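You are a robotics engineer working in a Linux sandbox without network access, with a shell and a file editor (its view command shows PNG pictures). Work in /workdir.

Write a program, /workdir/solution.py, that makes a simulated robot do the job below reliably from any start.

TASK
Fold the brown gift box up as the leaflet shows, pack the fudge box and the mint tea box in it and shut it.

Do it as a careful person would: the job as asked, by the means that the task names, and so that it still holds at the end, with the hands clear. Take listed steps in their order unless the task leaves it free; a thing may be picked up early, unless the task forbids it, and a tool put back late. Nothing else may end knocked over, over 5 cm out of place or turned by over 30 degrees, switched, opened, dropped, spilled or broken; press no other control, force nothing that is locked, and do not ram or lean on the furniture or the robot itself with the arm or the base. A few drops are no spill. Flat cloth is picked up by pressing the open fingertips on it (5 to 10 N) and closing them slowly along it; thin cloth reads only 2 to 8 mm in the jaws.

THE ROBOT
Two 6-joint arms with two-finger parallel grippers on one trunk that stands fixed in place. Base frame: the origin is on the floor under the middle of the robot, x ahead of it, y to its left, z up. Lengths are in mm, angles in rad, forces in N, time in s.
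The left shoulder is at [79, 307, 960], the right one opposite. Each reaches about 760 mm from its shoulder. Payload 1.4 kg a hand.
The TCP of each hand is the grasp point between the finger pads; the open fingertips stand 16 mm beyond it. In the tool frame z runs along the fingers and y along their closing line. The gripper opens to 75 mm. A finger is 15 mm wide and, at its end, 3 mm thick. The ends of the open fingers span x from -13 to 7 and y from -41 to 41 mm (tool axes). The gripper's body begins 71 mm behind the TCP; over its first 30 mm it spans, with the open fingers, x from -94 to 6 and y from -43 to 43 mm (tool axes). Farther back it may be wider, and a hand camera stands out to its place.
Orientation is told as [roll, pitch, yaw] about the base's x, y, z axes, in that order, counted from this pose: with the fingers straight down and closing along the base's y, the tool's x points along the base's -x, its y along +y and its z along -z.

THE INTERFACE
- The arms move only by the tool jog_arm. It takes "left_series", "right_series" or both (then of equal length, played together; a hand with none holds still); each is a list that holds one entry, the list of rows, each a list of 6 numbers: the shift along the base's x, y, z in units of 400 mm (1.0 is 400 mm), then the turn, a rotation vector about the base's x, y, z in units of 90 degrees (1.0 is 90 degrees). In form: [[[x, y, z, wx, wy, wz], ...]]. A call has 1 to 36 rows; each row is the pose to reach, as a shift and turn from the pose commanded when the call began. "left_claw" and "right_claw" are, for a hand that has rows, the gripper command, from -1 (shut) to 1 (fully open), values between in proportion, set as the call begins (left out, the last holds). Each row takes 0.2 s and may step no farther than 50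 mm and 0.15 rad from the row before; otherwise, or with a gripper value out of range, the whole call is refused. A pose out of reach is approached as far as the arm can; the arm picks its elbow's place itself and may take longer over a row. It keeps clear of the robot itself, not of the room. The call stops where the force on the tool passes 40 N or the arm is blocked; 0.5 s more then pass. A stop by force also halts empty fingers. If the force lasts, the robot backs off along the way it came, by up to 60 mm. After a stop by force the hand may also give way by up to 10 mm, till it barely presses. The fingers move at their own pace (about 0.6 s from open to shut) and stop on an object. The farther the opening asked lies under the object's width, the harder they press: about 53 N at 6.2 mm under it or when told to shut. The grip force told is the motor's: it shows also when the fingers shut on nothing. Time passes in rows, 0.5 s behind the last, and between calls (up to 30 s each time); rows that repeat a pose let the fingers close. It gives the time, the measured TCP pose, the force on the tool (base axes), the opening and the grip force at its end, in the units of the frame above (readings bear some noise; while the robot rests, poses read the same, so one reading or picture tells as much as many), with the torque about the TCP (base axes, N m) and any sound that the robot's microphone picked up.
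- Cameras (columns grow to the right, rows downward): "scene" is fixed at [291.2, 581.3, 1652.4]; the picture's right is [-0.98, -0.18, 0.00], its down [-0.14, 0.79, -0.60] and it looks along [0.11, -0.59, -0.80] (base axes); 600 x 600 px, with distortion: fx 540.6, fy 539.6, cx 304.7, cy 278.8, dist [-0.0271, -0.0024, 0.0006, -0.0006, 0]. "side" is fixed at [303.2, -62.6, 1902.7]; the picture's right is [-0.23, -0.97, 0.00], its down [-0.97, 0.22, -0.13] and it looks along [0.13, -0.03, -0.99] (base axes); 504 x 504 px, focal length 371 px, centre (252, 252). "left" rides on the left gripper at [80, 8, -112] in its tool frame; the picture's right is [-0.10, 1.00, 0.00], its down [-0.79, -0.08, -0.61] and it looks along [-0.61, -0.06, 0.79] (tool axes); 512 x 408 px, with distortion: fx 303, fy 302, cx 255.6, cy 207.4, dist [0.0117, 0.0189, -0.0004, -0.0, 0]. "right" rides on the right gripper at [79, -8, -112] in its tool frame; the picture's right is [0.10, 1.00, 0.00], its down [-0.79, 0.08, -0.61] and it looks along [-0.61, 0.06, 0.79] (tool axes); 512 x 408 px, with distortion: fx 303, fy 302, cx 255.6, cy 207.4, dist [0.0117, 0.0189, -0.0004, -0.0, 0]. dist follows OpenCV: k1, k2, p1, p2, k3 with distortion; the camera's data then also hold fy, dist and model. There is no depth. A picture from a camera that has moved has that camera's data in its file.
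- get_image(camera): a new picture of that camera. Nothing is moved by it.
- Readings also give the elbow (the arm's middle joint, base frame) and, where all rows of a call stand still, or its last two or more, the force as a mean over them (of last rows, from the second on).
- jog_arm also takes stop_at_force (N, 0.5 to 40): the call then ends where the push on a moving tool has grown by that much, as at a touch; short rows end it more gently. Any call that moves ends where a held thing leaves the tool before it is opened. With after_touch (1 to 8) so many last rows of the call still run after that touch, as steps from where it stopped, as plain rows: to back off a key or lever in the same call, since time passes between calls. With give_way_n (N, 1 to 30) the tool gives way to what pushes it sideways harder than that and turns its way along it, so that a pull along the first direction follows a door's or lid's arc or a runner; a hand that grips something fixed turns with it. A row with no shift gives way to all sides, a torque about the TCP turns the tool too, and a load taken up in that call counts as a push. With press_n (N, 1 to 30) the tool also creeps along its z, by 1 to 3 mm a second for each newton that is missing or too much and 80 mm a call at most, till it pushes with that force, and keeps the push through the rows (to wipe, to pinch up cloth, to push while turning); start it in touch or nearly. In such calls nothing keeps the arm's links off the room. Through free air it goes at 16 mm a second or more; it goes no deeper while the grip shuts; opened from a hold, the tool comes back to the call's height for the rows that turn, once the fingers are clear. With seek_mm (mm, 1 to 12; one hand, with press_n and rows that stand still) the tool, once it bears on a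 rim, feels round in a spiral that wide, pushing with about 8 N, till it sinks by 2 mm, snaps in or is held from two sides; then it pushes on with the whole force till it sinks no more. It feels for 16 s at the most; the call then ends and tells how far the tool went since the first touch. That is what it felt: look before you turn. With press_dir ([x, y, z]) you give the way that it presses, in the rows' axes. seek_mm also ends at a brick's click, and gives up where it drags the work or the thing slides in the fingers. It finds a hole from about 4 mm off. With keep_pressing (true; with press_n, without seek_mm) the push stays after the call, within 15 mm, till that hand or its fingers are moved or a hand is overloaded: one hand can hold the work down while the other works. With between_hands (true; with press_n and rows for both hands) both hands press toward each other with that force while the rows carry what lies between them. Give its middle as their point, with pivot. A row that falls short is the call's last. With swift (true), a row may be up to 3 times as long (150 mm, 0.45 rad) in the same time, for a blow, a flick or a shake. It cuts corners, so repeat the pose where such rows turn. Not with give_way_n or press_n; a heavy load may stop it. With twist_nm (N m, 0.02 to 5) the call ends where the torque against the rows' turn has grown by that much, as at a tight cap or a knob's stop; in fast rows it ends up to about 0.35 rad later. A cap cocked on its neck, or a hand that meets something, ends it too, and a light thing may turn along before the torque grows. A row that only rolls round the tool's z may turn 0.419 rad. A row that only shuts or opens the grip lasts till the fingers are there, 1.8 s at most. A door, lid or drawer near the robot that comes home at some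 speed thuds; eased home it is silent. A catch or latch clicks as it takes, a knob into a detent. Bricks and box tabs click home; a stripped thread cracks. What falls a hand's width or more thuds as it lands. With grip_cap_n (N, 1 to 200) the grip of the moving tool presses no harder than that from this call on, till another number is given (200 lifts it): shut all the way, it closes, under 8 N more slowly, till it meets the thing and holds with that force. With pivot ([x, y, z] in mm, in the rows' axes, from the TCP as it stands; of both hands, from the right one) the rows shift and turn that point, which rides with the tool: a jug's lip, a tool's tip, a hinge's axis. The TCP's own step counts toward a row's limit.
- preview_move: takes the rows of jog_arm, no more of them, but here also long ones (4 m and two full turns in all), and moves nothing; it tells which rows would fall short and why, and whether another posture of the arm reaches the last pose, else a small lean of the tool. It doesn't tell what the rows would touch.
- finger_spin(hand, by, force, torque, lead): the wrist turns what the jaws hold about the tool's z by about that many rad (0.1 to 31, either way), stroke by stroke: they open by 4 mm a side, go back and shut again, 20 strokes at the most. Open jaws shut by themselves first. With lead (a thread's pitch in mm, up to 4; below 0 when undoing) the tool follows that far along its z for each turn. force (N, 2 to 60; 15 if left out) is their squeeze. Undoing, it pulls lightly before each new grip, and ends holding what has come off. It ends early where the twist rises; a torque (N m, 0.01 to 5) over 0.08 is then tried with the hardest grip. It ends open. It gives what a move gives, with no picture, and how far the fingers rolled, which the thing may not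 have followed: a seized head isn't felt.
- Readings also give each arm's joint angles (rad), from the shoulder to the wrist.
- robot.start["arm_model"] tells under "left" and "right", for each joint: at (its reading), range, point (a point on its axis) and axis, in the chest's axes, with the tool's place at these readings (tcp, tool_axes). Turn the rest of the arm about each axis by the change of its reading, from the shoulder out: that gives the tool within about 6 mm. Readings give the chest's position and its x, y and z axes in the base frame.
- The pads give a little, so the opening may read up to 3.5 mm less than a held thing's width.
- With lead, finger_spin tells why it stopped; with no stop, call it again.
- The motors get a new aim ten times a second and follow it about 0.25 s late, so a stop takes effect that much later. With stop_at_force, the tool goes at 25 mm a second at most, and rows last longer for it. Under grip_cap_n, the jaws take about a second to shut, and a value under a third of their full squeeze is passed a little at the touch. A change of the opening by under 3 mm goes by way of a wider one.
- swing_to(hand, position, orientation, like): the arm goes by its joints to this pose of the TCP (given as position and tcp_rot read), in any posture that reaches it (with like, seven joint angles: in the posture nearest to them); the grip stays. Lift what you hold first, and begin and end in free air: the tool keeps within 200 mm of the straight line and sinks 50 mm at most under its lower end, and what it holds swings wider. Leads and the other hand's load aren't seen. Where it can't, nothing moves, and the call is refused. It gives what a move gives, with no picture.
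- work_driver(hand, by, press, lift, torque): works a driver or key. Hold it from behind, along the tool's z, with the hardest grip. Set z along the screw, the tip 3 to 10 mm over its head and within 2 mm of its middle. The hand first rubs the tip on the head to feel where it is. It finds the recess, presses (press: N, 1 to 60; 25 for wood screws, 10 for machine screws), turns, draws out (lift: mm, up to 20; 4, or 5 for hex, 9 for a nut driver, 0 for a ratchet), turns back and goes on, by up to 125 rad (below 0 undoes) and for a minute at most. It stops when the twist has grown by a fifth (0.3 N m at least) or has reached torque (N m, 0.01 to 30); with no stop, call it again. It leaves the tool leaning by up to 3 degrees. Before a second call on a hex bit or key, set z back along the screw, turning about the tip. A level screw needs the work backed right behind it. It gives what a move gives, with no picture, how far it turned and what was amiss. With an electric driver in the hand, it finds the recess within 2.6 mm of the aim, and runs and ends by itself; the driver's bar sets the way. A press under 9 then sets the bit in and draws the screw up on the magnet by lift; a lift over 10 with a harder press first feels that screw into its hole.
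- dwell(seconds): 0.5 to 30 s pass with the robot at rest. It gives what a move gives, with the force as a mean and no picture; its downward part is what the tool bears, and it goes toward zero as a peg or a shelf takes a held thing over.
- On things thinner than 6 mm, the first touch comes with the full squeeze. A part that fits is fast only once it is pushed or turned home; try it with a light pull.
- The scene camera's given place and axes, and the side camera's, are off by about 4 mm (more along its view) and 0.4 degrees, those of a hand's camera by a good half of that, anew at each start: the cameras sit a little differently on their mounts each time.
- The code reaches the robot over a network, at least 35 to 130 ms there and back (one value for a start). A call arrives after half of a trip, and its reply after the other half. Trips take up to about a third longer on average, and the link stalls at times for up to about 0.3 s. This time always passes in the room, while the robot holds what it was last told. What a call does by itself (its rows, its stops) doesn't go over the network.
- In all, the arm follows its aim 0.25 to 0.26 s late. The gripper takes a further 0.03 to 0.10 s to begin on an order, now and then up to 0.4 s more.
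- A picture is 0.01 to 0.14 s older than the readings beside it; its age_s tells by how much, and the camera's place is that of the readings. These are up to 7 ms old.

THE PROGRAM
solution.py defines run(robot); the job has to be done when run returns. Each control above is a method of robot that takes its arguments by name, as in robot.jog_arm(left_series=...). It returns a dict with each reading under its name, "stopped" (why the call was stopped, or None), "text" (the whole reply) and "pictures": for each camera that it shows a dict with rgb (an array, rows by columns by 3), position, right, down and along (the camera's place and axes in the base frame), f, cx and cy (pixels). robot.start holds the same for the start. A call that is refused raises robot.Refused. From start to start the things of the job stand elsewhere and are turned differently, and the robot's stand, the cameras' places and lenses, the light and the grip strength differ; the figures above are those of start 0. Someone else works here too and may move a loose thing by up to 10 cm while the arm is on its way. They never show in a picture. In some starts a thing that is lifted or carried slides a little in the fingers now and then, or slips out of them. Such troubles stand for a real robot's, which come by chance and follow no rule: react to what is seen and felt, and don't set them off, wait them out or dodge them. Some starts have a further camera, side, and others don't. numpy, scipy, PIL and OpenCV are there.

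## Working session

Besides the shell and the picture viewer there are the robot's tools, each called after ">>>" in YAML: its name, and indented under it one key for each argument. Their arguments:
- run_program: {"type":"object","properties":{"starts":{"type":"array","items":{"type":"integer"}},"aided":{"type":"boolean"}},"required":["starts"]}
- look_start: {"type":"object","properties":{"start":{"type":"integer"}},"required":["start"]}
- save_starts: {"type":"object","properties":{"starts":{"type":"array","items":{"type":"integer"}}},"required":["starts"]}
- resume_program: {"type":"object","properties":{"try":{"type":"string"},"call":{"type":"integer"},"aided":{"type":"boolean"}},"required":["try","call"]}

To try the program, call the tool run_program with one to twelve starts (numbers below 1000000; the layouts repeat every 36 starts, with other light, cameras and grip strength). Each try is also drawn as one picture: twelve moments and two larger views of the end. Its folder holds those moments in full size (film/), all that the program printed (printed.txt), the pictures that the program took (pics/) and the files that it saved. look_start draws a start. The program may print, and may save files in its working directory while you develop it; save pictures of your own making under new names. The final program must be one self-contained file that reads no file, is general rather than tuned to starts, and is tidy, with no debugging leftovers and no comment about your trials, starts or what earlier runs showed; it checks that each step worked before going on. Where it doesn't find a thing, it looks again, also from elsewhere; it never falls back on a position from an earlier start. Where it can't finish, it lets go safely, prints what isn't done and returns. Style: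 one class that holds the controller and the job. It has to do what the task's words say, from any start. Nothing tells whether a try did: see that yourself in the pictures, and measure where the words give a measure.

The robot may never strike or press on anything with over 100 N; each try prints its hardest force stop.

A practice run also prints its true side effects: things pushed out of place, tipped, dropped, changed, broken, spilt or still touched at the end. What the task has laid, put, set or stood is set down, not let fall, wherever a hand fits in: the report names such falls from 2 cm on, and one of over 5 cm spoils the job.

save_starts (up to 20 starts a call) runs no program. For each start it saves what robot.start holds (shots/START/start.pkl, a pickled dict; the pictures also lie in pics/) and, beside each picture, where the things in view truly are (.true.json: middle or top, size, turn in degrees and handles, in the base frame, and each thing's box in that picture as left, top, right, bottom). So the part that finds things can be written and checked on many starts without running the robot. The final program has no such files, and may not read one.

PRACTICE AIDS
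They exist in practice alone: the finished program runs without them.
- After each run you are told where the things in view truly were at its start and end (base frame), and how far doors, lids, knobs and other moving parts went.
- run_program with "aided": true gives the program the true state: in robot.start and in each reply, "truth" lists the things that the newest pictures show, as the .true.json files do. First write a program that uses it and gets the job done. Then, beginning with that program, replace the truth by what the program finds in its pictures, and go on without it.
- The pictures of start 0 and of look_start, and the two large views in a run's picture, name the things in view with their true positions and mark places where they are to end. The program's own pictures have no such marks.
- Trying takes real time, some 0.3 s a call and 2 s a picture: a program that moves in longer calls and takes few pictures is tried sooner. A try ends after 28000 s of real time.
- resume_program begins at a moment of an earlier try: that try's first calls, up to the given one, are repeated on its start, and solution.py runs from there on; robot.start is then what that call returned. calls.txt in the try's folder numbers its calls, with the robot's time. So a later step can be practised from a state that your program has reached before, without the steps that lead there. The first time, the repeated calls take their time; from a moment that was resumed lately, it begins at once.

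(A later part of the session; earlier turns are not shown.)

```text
truly, at the start (base frame, mm): brown gift box middle [380.0, -23.0, 741.0], turned -36.0 degrees; fudge box middle [362.0, 352.0, 750.0], turned -160.0 degrees; brown gift box inside top [382.0, -20.0, 743.0], turned -36.0 degrees; mint tea box middle [338.0, -282.0, 750.0], turned -31.0 degrees; brown gift box front wall middle [324.0, -101.0, 741.0], turned to 0.0 degrees (shut 90.0, open 0.0); brown gift box right front ear middle [429.0, -175.0, 741.0], turned to -0.0 degrees (shut 90.0, open 0.0); brown gift box left front ear middle [220.0, -26.0, 741.0], turned to -0.0 degrees (shut 90.0, open 0.0); brown gift box left wall top middle [240.0, 77.0, 741.0], turned to 0.0 degrees (shut 90.0, open 0.0); brown gift box left outer wall middle [269.0, 56.0, 741.0], turned to 0.0 degrees (shut 90.0, open 0.0); brown gift box left inner wall middle [211.0, 98.0, 741.0], turned to 0.0 degrees (shut 90.0, open 0.0); brown gift box right outer wall middle [490.0, -102.0, 741.0], turned to 0.0 degrees (shut 90.0, open 0.0); brown gift box left back ear middle [331.0, 129.0, 741.0], turned to 0.0 degrees (shut 90.0, open 0.0); brown gift box right wall top middle [520.0, -123.0, 741.0], turned to 0.0 degrees (shut 90.0, open 0.0); brown gift box back wall middle [436.0, 56.0, 741.0], turned to -0.0 degrees (shut 90.0, open 0.0); brown gift box left lid wing middle [397.0, 201.0, 741.0], turned to 0.0 degrees (shut 90.0, open 0.0); brown gift box right inner wall middle [548.0, -144.0, 741.0], turned to 0.0 degrees (shut 90.0, open 0.0)
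truly, at the end (base frame, mm): brown gift box middle [408.0, -4.0, 741.0], turned -94.0 degrees; brown gift box right wall top middle [401.0, -104.0, 807.0], turned to 78.9 degrees (shut 90.0, open 0.0); brown gift box left wall top middle [415.0, 96.0, 807.0], turned to 81.0 degrees (shut 90.0, open 0.0); brown gift box right outer wall middle [401.0, -107.0, 774.0], turned to 89.7 degrees (shut 90.0, open 0.0); brown gift box right front ear middle [364.0, -101.0, 774.0], turned to 89.6 degrees (shut 90.0, open 0.0); brown gift box right inner wall middle [401.0, -100.0, 776.0], turned to 100.4 degrees (shut 90.0, open 0.0); brown gift box left outer wall middle [415.0, 99.0, 774.0], turned to 89.6 degrees (shut 90.0, open 0.0); brown gift box left inner wall middle [414.0, 92.0, 776.0], turned to 98.3 degrees (shut 90.0, open 0.0); brown gift box left lid wing middle [414.0, 85.0, 780.0], turned to 97.2 degrees (shut 90.0, open 0.0); brown gift box lid middle [408.0, -4.0, 804.0], turned to 90.9 degrees (shut 90.0, open 0.0); brown gift box front wall middle [342.0, 0.0, 774.0], turned to 86.4 degrees (shut 90.0, open 0.0); brown gift box tuck flap middle [347.0, 0.0, 773.0], turned to 88.6 degrees (shut 90.0, open 0.0); brown gift box back wall middle [471.0, -8.0, 774.0], turned to 91.2 degrees (shut 90.0, open 0.0); box leaflet middle [747.0, -254.0, 873.0], turned -88.0 degrees
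truly, parts that move: brown gift box front wall turns from 90 (shut) to 0 (open) degrees: 0 at the start, 0 to 145.5 on the way, 86.4 at the end; brown gift box right front ear turns from 90 (shut) to 0 (open) degrees: -0 at the start, -25.1 to 160.9 on the way, 89.6 at the end; brown gift box left front ear turns from 90 (shut) to 0 (open) degrees: -0 at the start, -25.1 to 156.7 on the way, 89.6 at the end; brown gift box left wall top turns from 90 (shut) to 0 (open) degrees: 0 at the start, -1.2 to 82.7 on the way, 81 at the end; brown gift box left outer wall turns from 90 (shut) to 0 (open) degrees: 0 at the start, -0.1 to 90.5 on the way, 89.6 at the end; brown gift box left inner wall turns from 90 (shut) to 0 (open) degrees: 0 at the start, 0 to 132.1 on the way, 98.3 at the end; brown gift box right outer wall turns from 90 (shut) to 0 (open) degrees: 0 at the start, -0.1 to 90.7 on the way, 89.7 at the end; brown gift box left back ear turns from 90 (shut) to 0 (open) degrees: 0 at the start, -15.9 to 152.8 on the way, 89.6 at the end
Trouble in the step "pack the mint tea box": the mint tea box is no longer where it was.
The gift box is packed and shut.
```

```bash
cd /workdir && cmp solution.py /tmp/final_103.py && echo same && cat tools/mont.py && python3 tools/mont.py 104 && ls runs | tail -30
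```

```text
same
import sys,glob,cv2,numpy as np,re,os
run=sys.argv[1]
tiles=[]
for d in sorted(glob.glob(f'runs/{run}_*')):
    pics=sorted(glob.glob(d+'/pics/*.png'),key=lambda p:int(os.path.basename(p).split('_')[0]))
    # last lone right picture = look inside after the tea box
    names=[os.path.basename(p)[:-4].split('_') for p in pics]
    lone=[i for i,(n,c) in enumerate(names) if c=='right' and not (i>0 and names[i-1][1]=='left' and int(names[i-1][0])==int(n)-1)]
    a=cv2.imread(pics[lone[-1]]); a=cv2.resize(a,(300,240))
    s=[p for p in pics if p.endswith('scene.png')][-1]
    import json
    j=json.load(open(s[:-4]+'.json'))
    b=cv2.imread(s)
    P=np.array([405,0,780])-np.array(j['position']); z=P@j['along']; u=int(j['cx']+j['f']*(P@j['right'])/z); v=int(j['cy']+j['f']*(P@j['down'])/z)
    b=cv2.copyMakeBorder(b,100,100,100,100,0)[v+20:v+180,u:u+200]; b=cv2.resize(b,(300,240),interpolation=cv2.INTER_CUBIC)
    t=np.vstack([a,b]); cv2.putText(t,d.split('start')[1],(5,20),0,0.7,(0,255,255),2); tiles.append(t)
while len(tiles)%(6 if len(tiles)>10 else 5): tiles.append(np.zeros_like(tiles[0]))
n=6 if len(tiles)>10 else 5
cv2.imwrite('v/m.png',np.vstack([np.hstack(tiles[i:i+n]) for i in range(0,len(tiles),n)]))
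100_start123
100_start125
100_start126
100_start127
101_start123
102_start123
103_start128
103_start130
103_start131
103_start132
103_start133
103_start134
103_start135
103_start137
103_start138
103_start139
103_start140
103_start141
104_start142
104_start143
104_start159
104_start180005
104_start252006
104_start360018
104_start36015
104_start432020
104_start540023
104_start720024
104_start72028
104_start900031
```

View /workdir/v/m.png

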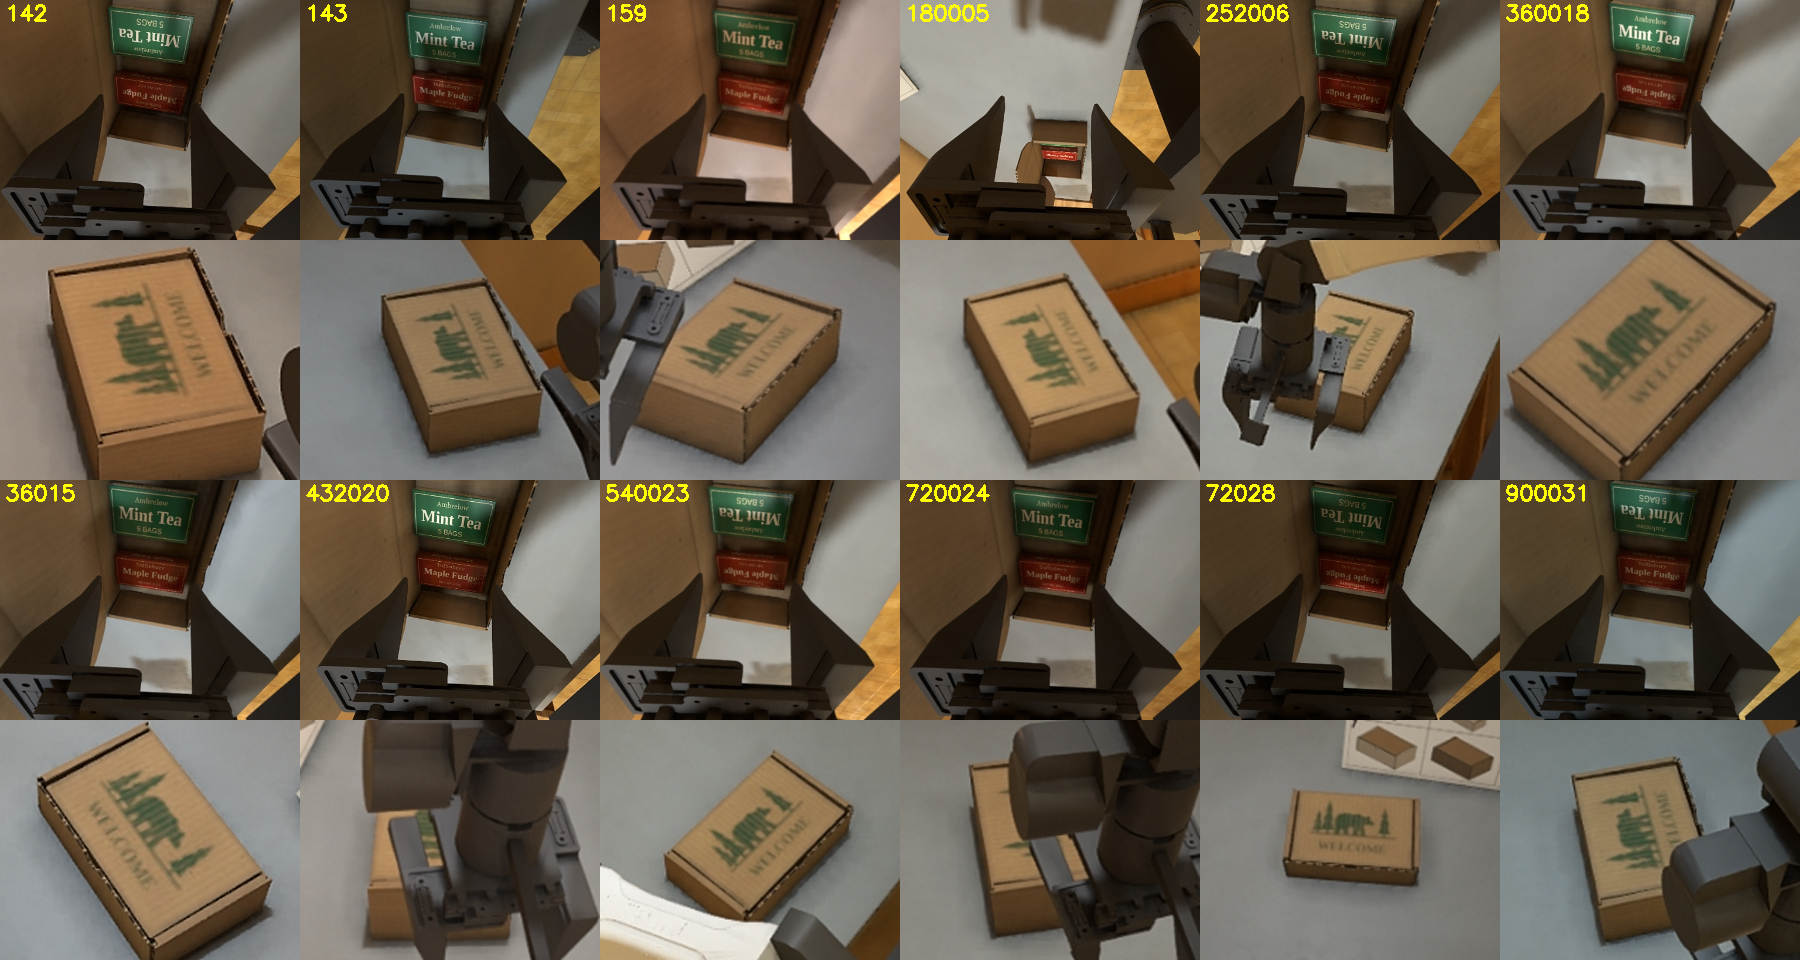

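```bash
cd /workdir && sed -n 1,420p solution.py
```

```text
"""Folds a flat mailer box, packs two small boxes in it and shuts it.

The box's own frame has its origin on the table under the middle of the box's floor, u toward
the lid, v to the left and z up. Lengths are in mm, forces in N, hinge angles in degrees.
"""
import re
from contextlib import suppress
from copy import copy
from types import SimpleNamespace

import cv2
import numpy as np
from scipy.ndimage import map_coordinates
from scipy.spatial.transform import Rotation

HANDS = ('left', 'right')
SIDE = {'left': 1, 'right': -1}
OTHER = {'left': 'right', 'right': 'left'}
TABLE = 740.0
TRUNK = (810.0, 855.0)  # the heights between which the plate under the shoulders lies
FINGERTIP = 16.0
OPEN = 75.0
DOWN = np.array([0.0, 0.0, -1.0])

# The arms: joints in use, their stiffness (N mm / rad), the lag that their friction causes, and
# the play and the share of flex that lie between the motors and the links.
JOINTS = [0, 1, 3, 4, 5, 6]
STIFFNESS = np.array([80e3, 80e3, 80e3, 10e3, 10e3, 10e3])
FRICTION = np.radians([0.4, 1.25, 0.9, 0.8, 0.6, 0.7])
PLAY = np.radians([0.13, 0.02, 0.02, 0.12, 0.12, 0.25])
FLEX = 0.07
# Spread of what the readings hide: joint offsets, sag, tool turn (degrees), tool and base shift.
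HIDDEN = np.array([1, 1, 1, 2, 2, 2, 0.1, 1.5, 1.5, 2.5, 2.5, 0.5, 0.6, 0.6, 0.6, 2.5, 2.5, 2.5, 10, 10, 5])
# A finger's outline in the tool frame, from the fingertip: x, thickness, z.
FINGER = np.array([(7, 3, 0), (-8, 3, 0), (-42, 12, -40), (-66, 17, -57), (-94, 22, -66), (-94, 22, -87),
                   (7, 22, -87)], float)
ROCKED = 14.0  # how far the flat lid's weight tips the floor while only the front wall stands
TUCKED = 68.0  # a lid rests farther down than this only with its flap inside the box
LID_HINGE = np.array([66.3, 0.0, 66.5])
THROAT = np.array([7.0, 0.0, -78.0])  # the bar that spans the fingers' roots
APEX = (5.0, 2.1)  # the corner of a fingertip that its camera sees: x, and y beyond the pad

# Places of the left hand over the table (x, y, height, then out, ahead, yaw as in tool) from which it looks.
SURVEY = [(380, 280, 240, 0, 4, -90), (300, 300, 260, 25, 25, -30), (420, 160, 260, 10, 18, -70)]
LOOKOUTS = [(295, 350, 220, 0, 0, 30), (295, 350, 220, 0, 0, 0), (295, 300, 220, 0, 0, 60)]
PARK = (380, 345, 190, 12, 8, -80)
CALIBRATION = [(300, 200, 230, 20, 10, 0), (300, 130, 130, 0, 25, 0), (340, 150, 130, 35, 0, 0),
               (330, 170, 150, 45, 20, 20), (390, 250, 120, 55, 10, 0), (370, 130, 150, 10, 10, 50),
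               (430, 170, 140, 10, 10, -45), (380, 210, 110, 25, 0, -90), (400, 150, 170, 0, 0, -110),
               (320, 200, 190, 10, 0, -60)]

# Poses of the box (x, y, yaw): while its lid lies flat, while its sides are folded, and while it is shut.
FIRST_PLACES = np.array([(358, 35, 25), (355, 60, 30), (355, 95, 33)], float)
SIDES_PLACE = np.array([415.0, 0.0, 0.0])
LID_PLACE = np.array([400.0, 0.0, 0.0])
# Where the hands come low over the table beside the box: from and to x, from and to y.
LOW_WAYS = [(280, 490, 0, 375), (355, 435, -370, 0), (340, 480, -305, 0)]
# Where a fingertip may press on the blank to slide it.
SPOTS = [(0, 190), (0, -190), (95, 130), (95, -130), (-95, 130), (-95, -130), (190, 115), (190, -115),
         (200, 0), (-90, 0)]
# While a small box is slid: how far the fingertips have gone, how far off they are, their push down and along.
SLIDING = [(20, 70, 0, 0), (0, 10, 0, 0), (0, 0, 6, 0), (10, 0, 6, 2), (110, 0, 6, 2), (110, 0, 0, 0), (110, 70, 0, 0)]
# While the lid is carried down: its tilt, and the push toward its hinge.
CLOSING = [(12, 2.5), (22, 2.5), (32, 2.8), (44, 2.8), (54, 2.5), (62, 2.2), (71, 2.0)]

CELL = 5.0
MAP_X, MAP_Y = np.meshgrid(np.arange(0, 1050, CELL), np.arange(-700, 700, CELL), indexing='ij')


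def vec(*values):
    return np.array(values, float)


def unit(v):
    return np.asarray(v, float) / np.linalg.norm(v)


def expm(w):
    return Rotation.from_rotvec(w).as_matrix()


def logm(matrix):
    return Rotation.from_matrix(matrix).as_rotvec()


def turn(axis, degrees):
    return expm(np.eye(3)['xyz'.index(axis)] * np.radians(degrees))


def cos(degrees):
    return np.cos(np.radians(degrees))


def sin(degrees):
    return np.sin(np.radians(degrees))


def tool(out=0, ahead=0, yaw=0):
    """A left hand's axes: fingers down, turned by yaw, then leaning back and out to its side."""
    return turn('x', -out) @ turn('y', -ahead) @ turn('z', yaw) @ np.diag([-1.0, 1.0, -1.0])


def blank_panels():
    """The blank's panels, parents first: name -> parent, point on the hinge, its axis, outline."""
    def both(half):
        return half + [(u, -v) for u, v in reversed(half)]

    panels = {
        'floor': (None, (64, 0), (0, 1), both([(-64, 103.3), (64, 103.3)])),
        'front wall': ('floor', (-64, 0), (0, 1),
                       both([(-64, 100), (-128.7, 100), (-128.7, 11), (-121, 8), (-117.7, 1)])),
        'back wall': ('floor', (64, 0), (0, -1), both([(64, 100), (129, 100)])),
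        'lid': ('back wall', (129, 0), (0, -1), both([(129, 92), (253.3, 92)])),
        'tuck flap': ('lid', (253.3, 0), (0, -1), both([(253.3, 88), (293, 88), (303, 85.3), (310.3, 78), (313, 68)])),
    }
    ear = [(126, 100), (124, 135), (111, 160), (70, 160), (67, 157), (67, 100)]
    for hand, s in SIDE.items():
        for name, parent, hinge, outline in (
                ('front ear', 'front wall', 99.9, [(-u, v) for u, v in ear]),
                ('back ear', 'back wall', 99.9, ear),
                ('outer wall', 'floor', 103.3, [(-65, 103.3), (-65, 168.3), (65, 168.3), (65, 103.3)]),
                ('wall top', hand + ' outer wall', 168.3, [(-62, 168.3), (-62, 175), (62, 175), (62, 168.3)]),
                ('inner wall', hand + ' wall top', 175,
                 [(-62, 175), (-58, 238), (-46, 238), (-44, 241), (-24, 241), (-22, 238), (22, 238), (24, 241),
                  (44, 241), (46, 238), (58, 238), (62, 175)]),
                ('lid wing', 'lid', 92.1,
                 [(130, 92), (133, 103), (141, 118), (155, 131), (184, 148), (227, 148), (247, 92)])):
            panels[f'{hand} {name}'] = (parent, (0, s * hinge), (s, 0), [(u, s * v) for u, v in outline])
    return panels


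PANELS = blank_panels()
LEAFLET = (420, 193, 275)
ITEMS = {'fudge box': (110, 52, 20), 'mint tea box': (100, 55, 20)}
CORNERS = np.array([(x, y, z) for x in (-0.5, 0.5) for y in (-0.5, 0.5) for z in (0, 1)])


class GiftBoxPacker:
    """Drives the two arms, reads the cameras and does the job step by step."""

    def __init__(self, robot):
        self.robot = robot
        self.troubles = RuntimeError, ValueError, IndexError, cv2.error, robot.Refused
        self.reading = robot.start
        self.fixed = {name: np.zeros(6) for name in robot.start['pictures'] if name not in HANDS}
        self.tones = {}
        self.arms = {}
        for hand in HANDS:
            model, chest = robot.start['arm_model'][hand], np.array(robot.start['chest position'])
            axis = np.array(model['axis'])[JOINTS]
            axes = Rotation.from_matrix(np.array(model['tool_axes']).T).as_matrix()
            self.arms[hand] = SimpleNamespace(
                zero=np.array(model['at'])[JOINTS], limits=np.array(model['range'])[JOINTS],
                point=np.array(model['point'])[JOINTS] + chest, axis=axis / np.linalg.norm(axis, axis=1)[:, None],
                tip=np.array(model['tcp']) + chest + FINGERTIP * axes[:, 2], axes=axes,
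                errors=np.zeros(len(HIDDEN)), doubt=np.diag(HIDDEN ** 2.0), camera_shift=np.zeros(3),
                lag=np.zeros(6), rise=0.0, bears=np.zeros(3))
            self.forget_command(hand)
        self.unsure = False
        self.clicks = 0
        self.box = np.zeros(3)
        self.angles = dict.fromkeys(PANELS, 0.0)
        self.table = None
        self.leaflet = None
        self.items = dict.fromkeys(ITEMS)
        self.load = None
        self.grasps_tried = []

    # ------------------------------------------------------------------ the arms

    def motors(self, hand):
        return np.array(self.reading[hand + '_joint angles'])[JOINTS]

    def joints(self, hand):
        return self.motors(hand) - self.arms[hand].lag

    def gap(self, hand):
        return self.reading[hand + '_finger_gap']

    def forget_command(self, hand, stopped=True):
        """Goes on from where the hand stands. At the start and after a stop the robot's command lies there too."""
        arm = self.arms[hand]
        if stopped:
            axes = Rotation.from_euler('xyz', self.reading[hand + '_tcp_rot']).as_matrix() @ tool()
            arm.sent = np.array(self.reading[hand + '_position']), axes
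        arm.aim, arm.heading, arm.side, arm.push = self.joints(hand), np.zeros(6), np.zeros(6), np.zeros(3)

    def chain(self, hand, q):
        """The fingertip, the tool's axes and the joints' axes and points, as the readings have them."""
        arm = self.arms[hand]
        rotation, shift, axis, point = np.eye(3), np.zeros(3), [], []
        for own_axis, own_point, step in zip(arm.axis, arm.point, expm(arm.axis * (q - arm.zero)[:, None])):
            axis.append(rotation @ own_axis)
            point.append(rotation @ own_point + shift)
            shift = shift + rotation @ (own_point - step @ own_point)
            rotation = rotation @ step
        return rotation @ arm.tip + shift, rotation @ arm.axes, np.array(axis), np.array(point)

    def error_model(self, hand, q):
        """Also the Jacobian, and how each hidden error shifts and turns the fingertip."""
        tip, axes, axis, point = self.chain(hand, q)
        jacobian = np.r_[np.cross(axis, tip - point).T, axis.T]
        load = np.cross(axis, tip + axes @ vec(-44, 0, -126) - point)[:, 2] / 300
        none, degree = np.zeros((3, 3)), np.radians(1)
        effect = np.c_[degree * jacobian, degree * jacobian * load, np.r_[none, degree * axes], np.r_[axes, none],
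                       np.r_[np.eye(3), none]]
        return tip, axes, jacobian, effect

    def true_pose(self, hand, q=None):
        tip, axes, jacobian, effect = self.error_model(hand, self.joints(hand) if q is None else q)
        error = effect @ self.arms[hand].errors
        return tip + error[:3], expm(error[3:]) @ axes, jacobian

    def solve(self, hand, tip, axes, q):
        """Joint angles near q that bring the true fingertip to this pose, or None."""
        scale = vec(300, 300, 300, 1, 1, 1)
        for _ in range(60):
            now, now_axes, jacobian = self.true_pose(hand, q)
            miss = np.r_[tip - now, logm(axes @ now_axes.T)] / scale
            if np.abs(miss).max() < 4e-4:
                limits = self.arms[hand].limits
                return q if min((q - limits[:, 0]).min(), (limits[:, 1] - q).min()) > 0.025 else None
            jacobian = jacobian / scale[:, None]
            step = jacobian.T @ np.linalg.solve(jacobian @ jacobian.T + 1e-4 * np.eye(6), miss)
            q = q + step * min(1, 0.4 / np.abs(step).max())
        return None

    def posture(self, hand, tip, axes):
        """Joint angles for a pose, with the elbow up, whatever the arm's present ones are."""
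        arm = self.arms[hand]
        wrist = tip + axes @ vec(-44, 0, -182) - arm.point[0]
        bearing = np.arctan2(wrist[1], wrist[0]) * np.sign(arm.axis[0, 2])
        for roll in (0, -1.3, 1.3):
            q = self.solve(hand, tip, axes, vec(bearing, 0.6, 1.6, 0.6, 1.57, roll))
            if q is not None:
                return q
        return None

    def reach(self, hand, tip, axes, q=None):
        """Joint angles for a pose, near q if given. Where the wrist would pass its limit, the hand leans a little."""
        for lean in (0, -2, 2, -4, 4, -6, 6, -9, 9):
            leaning = turn('y', lean) @ axes
            found = self.posture(hand, tip, leaning) if q is None else self.solve(hand, tip, leaning, q)
            if found is not None:
                return found
        raise RuntimeError(f'the {hand} arm cannot reach {tip.round()}')

    def move(self, ways, step=30.0, gaps=None, rest=0, **options):
        """Takes each hand along its way: poses of (fingertip, axes, push that it exerts there).

        A hand that holds the box down meanwhile leans against the other hand's sideways push.
        """
        ways = {hand: way if isinstance(way, list) else [way] for hand, way in ways.items()}
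        last = {hand: self.true_pose(hand, self.arms[hand].aim)[:2] + (self.arms[hand].push,) for hand in ways}
        paths = {hand: [] for hand in ways}
        for i in range(max(map(len, ways.values()))):
            goal = {hand: way[min(i, len(way) - 1)] for hand, way in ways.items()}
            change = {hand: (goal[hand][0] - tip, logm(goal[hand][1] @ axes.T), goal[hand][2] - push)
                      for hand, (tip, axes, push) in last.items()}
            count = max(int(np.linalg.norm(part) / size + 0.95) for parts in change.values()
                        for part, size in zip(parts, (step, min(0.12, step / 100), 4))) or 1
            for hand, (tip, axes, push) in last.items():
                shift, spin, more = change[hand]
                for share in np.arange(1, count + 1) / count:
                    q = self.reach(hand, tip + share * shift, expm(share * spin) @ axes,
                                   paths[hand][-1][0] if paths[hand] else self.arms[hand].aim)
                    paths[hand].append((q, push + share * more))
            last = goal
        for hand in list(paths):
            holder = self.arms[OTHER[hand]]
            if OTHER[hand] not in paths and holder.push[2] < -10:
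                paths[OTHER[hand]] = [(holder.aim, np.r_[-0.7 * push[:2], holder.push[2]]) for _, push in paths[hand]]
        self.play({hand: path + path[-1:] * rest for hand, path in paths.items()}, gaps, **options)

    def swing(self, goals, gaps=None):
        """Takes each hand to its pose through free air, by its joints."""
        ends = {hand: self.reach(hand, *goal[:2]) for hand, goal in goals.items()}
        count = int(max(np.abs(q - self.arms[hand].aim).max() for hand, q in ends.items()) / 0.1) + 2
        shares = (1 - np.cos(np.linspace(0, np.pi, count + 1)[1:])) / 2
        self.play({hand: [(self.arms[hand].aim + share * (q - self.arms[hand].aim), np.zeros(3)) for share in shares]
                   for hand, q in ends.items()}, gaps)

    def grip(self, gaps, rows=3, **options):
        self.play({hand: [(self.arms[hand].aim, self.arms[hand].push)] * rows for hand in gaps}, gaps, **options)

    def wait(self, seconds):
        self.reading = self.robot.dwell(seconds=seconds)

    def renew_command(self):
        """After a stop the commanded poses are unsure: commands both hands, in free air, to where they are."""
        for hand in HANDS if self.unsure else ():
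            self.forget_command(hand)
            self.reading = self.robot.swing_to(
                hand=hand, position=list(self.reading[hand + '_position']),
                orientation=list(self.reading[hand + '_tcp_rot']), like=list(self.reading[hand + '_joint angles']))
        self.unsure = False

    def row(self, hand, place, axes):
        """A pose of the TCP as the robot takes it: a shift and a turn from the pose commanded last."""
        sent = self.arms[hand].sent
        return np.r_[(place - sent[0]) / 400, logm(axes @ sent[1].T) / (np.pi / 2)].tolist()

    def play(self, paths, gaps=None, slips=False, tries=4, **options):
        """Plays joint paths, aiming beyond them by what the joints' friction and the push take away.

        A jolt, or card that slips between the fingers, ends a call; the rest of the paths is then played anew.
        """
        count = len(next(iter(paths.values())))
        poses = {hand: [self.arms[hand].sent] * (count + 1) for hand in HANDS}
        for hand, path in paths.items():
            arm, anchor = self.arms[hand], self.joints(hand)
            for i, (q, push) in enumerate(path):
                moves = np.abs(q - anchor) > np.radians(0.12)
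                arm.heading = np.where(moves, np.sign(q - anchor), arm.heading / 2)
                anchor, arm.side = np.where(moves, q, anchor), np.where(moves, arm.heading, arm.side)
                _, axes, jacobian = self.true_pose(hand, q)
                give = np.r_[push, np.cross(axes @ arm.bears, push)] @ jacobian / STIFFNESS
                arm.lag = arm.side * PLAY + FLEX * give
                tip, axes = self.chain(hand, q + arm.lag + arm.heading * FRICTION + give)[:2]
                poses[hand][i + 1] = tip - FINGERTIP * axes[:, 2], axes
                arm.aim, arm.push = q, push
        rows, sources = {hand: [] for hand in HANDS}, []
        for i in range(count):
            change = {hand: (way[i + 1][0] - way[i][0], logm(way[i + 1][1] @ way[i][1].T))
                      for hand, way in poses.items()}
            parts = 1 + int(max(max(np.linalg.norm(shift) / 48, np.linalg.norm(spin) / 0.145)
                                for shift, spin in change.values()))
            sources += [i] * parts
            for hand, (shift, spin) in change.items():
                rows[hand] += [(poses[hand][i][0] + share * shift, expm(share * spin) @ poses[hand][i][1])
                               for share in np.arange(1, parts + 1) / parts]
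        for hand, gap in (gaps or {}).items():
            options[hand + '_claw'] = float(np.clip(2 * gap / OPEN - 1, -1, 1))
        for first in range(0, len(sources), 36):
            series = {}
            for hand, arm in self.arms.items():
                batch = rows[hand][first:first + 36]
                series[hand + '_series'] = [[self.row(hand, *pose) for pose in batch]]
                arm.sent = batch[-1]
            self.reading = self.robot.jog_arm(**series, **options)
            self.clicks += self.reading['text'].count('click')
            reason = self.reading['stopped'] or ('out of reach' if 'out of reach' in self.reading['text'] else None)
            if not reason:
                continue
            whole = {hand: paths.get(hand, [(arm.aim, arm.push)] * count) for hand, arm in self.arms.items()}
            for hand in HANDS:
                self.forget_command(hand, bool(self.reading['stopped']))
            self.unsure = True
            if slips and 'left the tool' in reason:
                return
            row = re.search(r'row (\d+).*(left the tool|force on the tool|blocked)', reason)
            done = sources[min(first + int(row[1]), len(sources) - 1)] if row else 0
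            astray = {i: max(np.linalg.norm(self.true_pose(hand)[0] - self.true_pose(hand, path[i][0])[0])
                             for hand, path in whole.items()) for i in range(done, max(done - 4, -1), -1)}
            done = min(astray, key=lambda i: max(astray[i], 30))
            slipped = 'left the tool' in reason
            tries -= not (slipped and done > 1)
            if not row or astray[done] > 55 or not tries or (slipped and self.load):
                raise RuntimeError(f'the arms stopped: {reason}')
            ease = 0.75 if row[2] == 'blocked' else 1.0
            return self.play({hand: [(q, ease * push) for q, push in path[done:]] for hand, path in whole.items()},
                             slips=slips, tries=tries, **options)

    def at(self, hand, tip, axes, push=(0, 0, 0), box=None):
        """A pose that is told in the box's frame for the left hand; the right hand's is its mirror image."""
        x, y, yaw = self.box if box is None else box
        mirror = np.diag([1.0, SIDE[hand], 1.0])
        frame = turn('z', yaw) @ mirror
        return vec(x, y, TABLE + self.arms[hand].rise) + frame @ tip, frame @ axes @ mirror, frame @ push

    def place_of(self, hand):
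        """Where the fingertip is in the box's frame, told as for the left hand."""
        origin, _, _ = self.at(hand, (0, 0, 0), np.eye(3))
        return turn('z', -self.box[2]) @ (self.true_pose(hand)[0] - origin) * vec(1, SIDE[hand], 1)

    # ------------------------------------------------------------------ the cameras

    def look(self, name):
        """A new picture with its camera's true place, and what its colours say about each pixel."""
        picture = self.robot.get_image(camera=name)['pictures'][name]
        axes = Rotation.from_matrix(np.c_[picture['right'], picture['down'], picture['along']]).as_matrix()
        view = SimpleNamespace(
            name=name, position=np.array(picture['position']), axes=axes, centre=vec(picture['cx'], picture['cy']),
            focal=vec(picture['f'], picture.get('fy', picture['f'])), lens=picture.get('dist', np.zeros(5)))
        if name in HANDS:
            view.joints = self.joints(name)
            tip, axes = self.chain(name, self.motors(name))[:2]
            view.tip, view.tool, _ = self.true_pose(name)
            view.position = view.tip + view.tool @ (axes.T @ (view.position - tip) + self.arms[name].camera_shift)
            view.axes = view.tool @ axes.T @ view.axes
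        else:
            view.tip = view.position
            view = self.shifted(view, self.fixed[name])
        smooth = cv2.GaussianBlur(picture['rgb'].astype(np.float32), (0, 0), 0.7)
        red, green, blue = np.log(smooth + 4).transpose(2, 0, 1)
        warm, light, tint = red - blue, (red + green + blue) / 3, green - red
        view.clear = self.clear_of_arms(view, light.shape)
        if name not in self.tones:
            seen = view.clear & self.draw(view, [self.rectangle(300, 750, -450, 450)], light.shape)
            seen &= light > np.percentile(light[seen], 35) if seen.any() else False
            grey = seen & (warm < np.percentile(warm[seen], 15) + 0.15) if seen.any() else view.clear
            self.tones[name] = [np.median(layer[grey]) for layer in (warm, light, tint)]
        warm, view.light, view.tint = (layer - tone for layer, tone in zip((warm, light, tint), self.tones[name]))
        colour, brown = np.clip(view.light + 2.4, 0, 1), np.clip(warm, 0, 1.1)
        view.items = {'fudge box': (-2 * view.tint - brown) * colour > 0.16,
                      'mint tea box': (view.tint + 0.3 * brown) * colour > 0.12}
        view.warm = warm + 0.55 * np.clip(view.light, -0.9, 0)
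        lit = view.clear & (view.light > -1.15)
        view.card = np.clip((view.warm - 0.22) / 0.14, -1, 1) * lit
        return view

    @staticmethod
    def shifted(view, change):
        """The view after its hand, or a fixed camera, has shifted and turned a little."""
        view, spin = copy(view), expm(change[3:])
        view.position = view.tip + change[:3] + spin @ (view.position - view.tip)
        view.axes = spin @ view.axes
        return view

    @staticmethod
```

```bash
cd /workdir && for s in 180005 36015 72028; do echo == $s; ls runs/104_start$s; cat runs/104_start$s/printed.txt; ls runs/104_start$s/pics | tail -22 | tr '\n' ' '; echo; ls runs/104_start$s/film | tr '\n' ' '; echo; done
```

```text
== 180005
calls.txt
film
film.png
pics
printed.txt
solution.py
The gift box is packed and shut.
587_right.json 587_right.png 588_scene.json 588_scene.png 589_side.json 589_side.png 591_left.json 591_left.png 592_right.json 592_right.png 593_scene.json 593_scene.png 594_side.json 594_side.png 636_left.json 636_left.png 637_right.json 637_right.png 638_scene.json 638_scene.png 639_side.json 639_side.png 
00_0s.png 01_64s.png 02_131s.png 03_213s.png 04_319s.png 05_412s.png 06_521s.png 07_618s.png 08_738s.png 09_796s.png 10_840s.png 11_922s.png 
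== 36015
calls.txt
film
film.png
pics
printed.txt
solution.py
The gift box is packed and shut.
552_right.json 552_right.png 553_scene.json 553_scene.png 554_side.json 554_side.png 556_left.json 556_left.png 557_right.json 557_right.png 558_scene.json 558_scene.png 559_side.json 559_side.png 606_left.json 606_left.png 607_right.json 607_right.png 608_scene.json 608_scene.png 609_side.json 609_side.png 
00_0s.png 01_63s.png 02_144s.png 03_232s.png 04_295s.png 05_373s.png 06_481s.png 07_579s.png 08_661s.png 09_717s.png 10_760s.png 11_842s.png 
== 72028
calls.txt
film
film.png
pics
printed.txt
solution.py
Trouble in the step "tuck the flap in and shut the lid": the lid does not follow the hand.
The gift box is packed and shut.
756_right.json 756_right.png 757_scene.json 757_scene.png 758_side.json 758_side.png 760_left.json 760_left.png 761_right.json 761_right.png 762_scene.json 762_scene.png 763_side.json 763_side.png 810_left.json 810_left.png 811_right.json 811_right.png 812_scene.json 812_scene.png 813_side.json 813_side.png 
00_0s.png 01_116s.png 02_221s.png 03_387s.png 04_587s.png 05_645s.png 06_790s.png 07_835s.png 08_934s.png 09_1029s.png 10_1072s.png 11_1155s.png 
```

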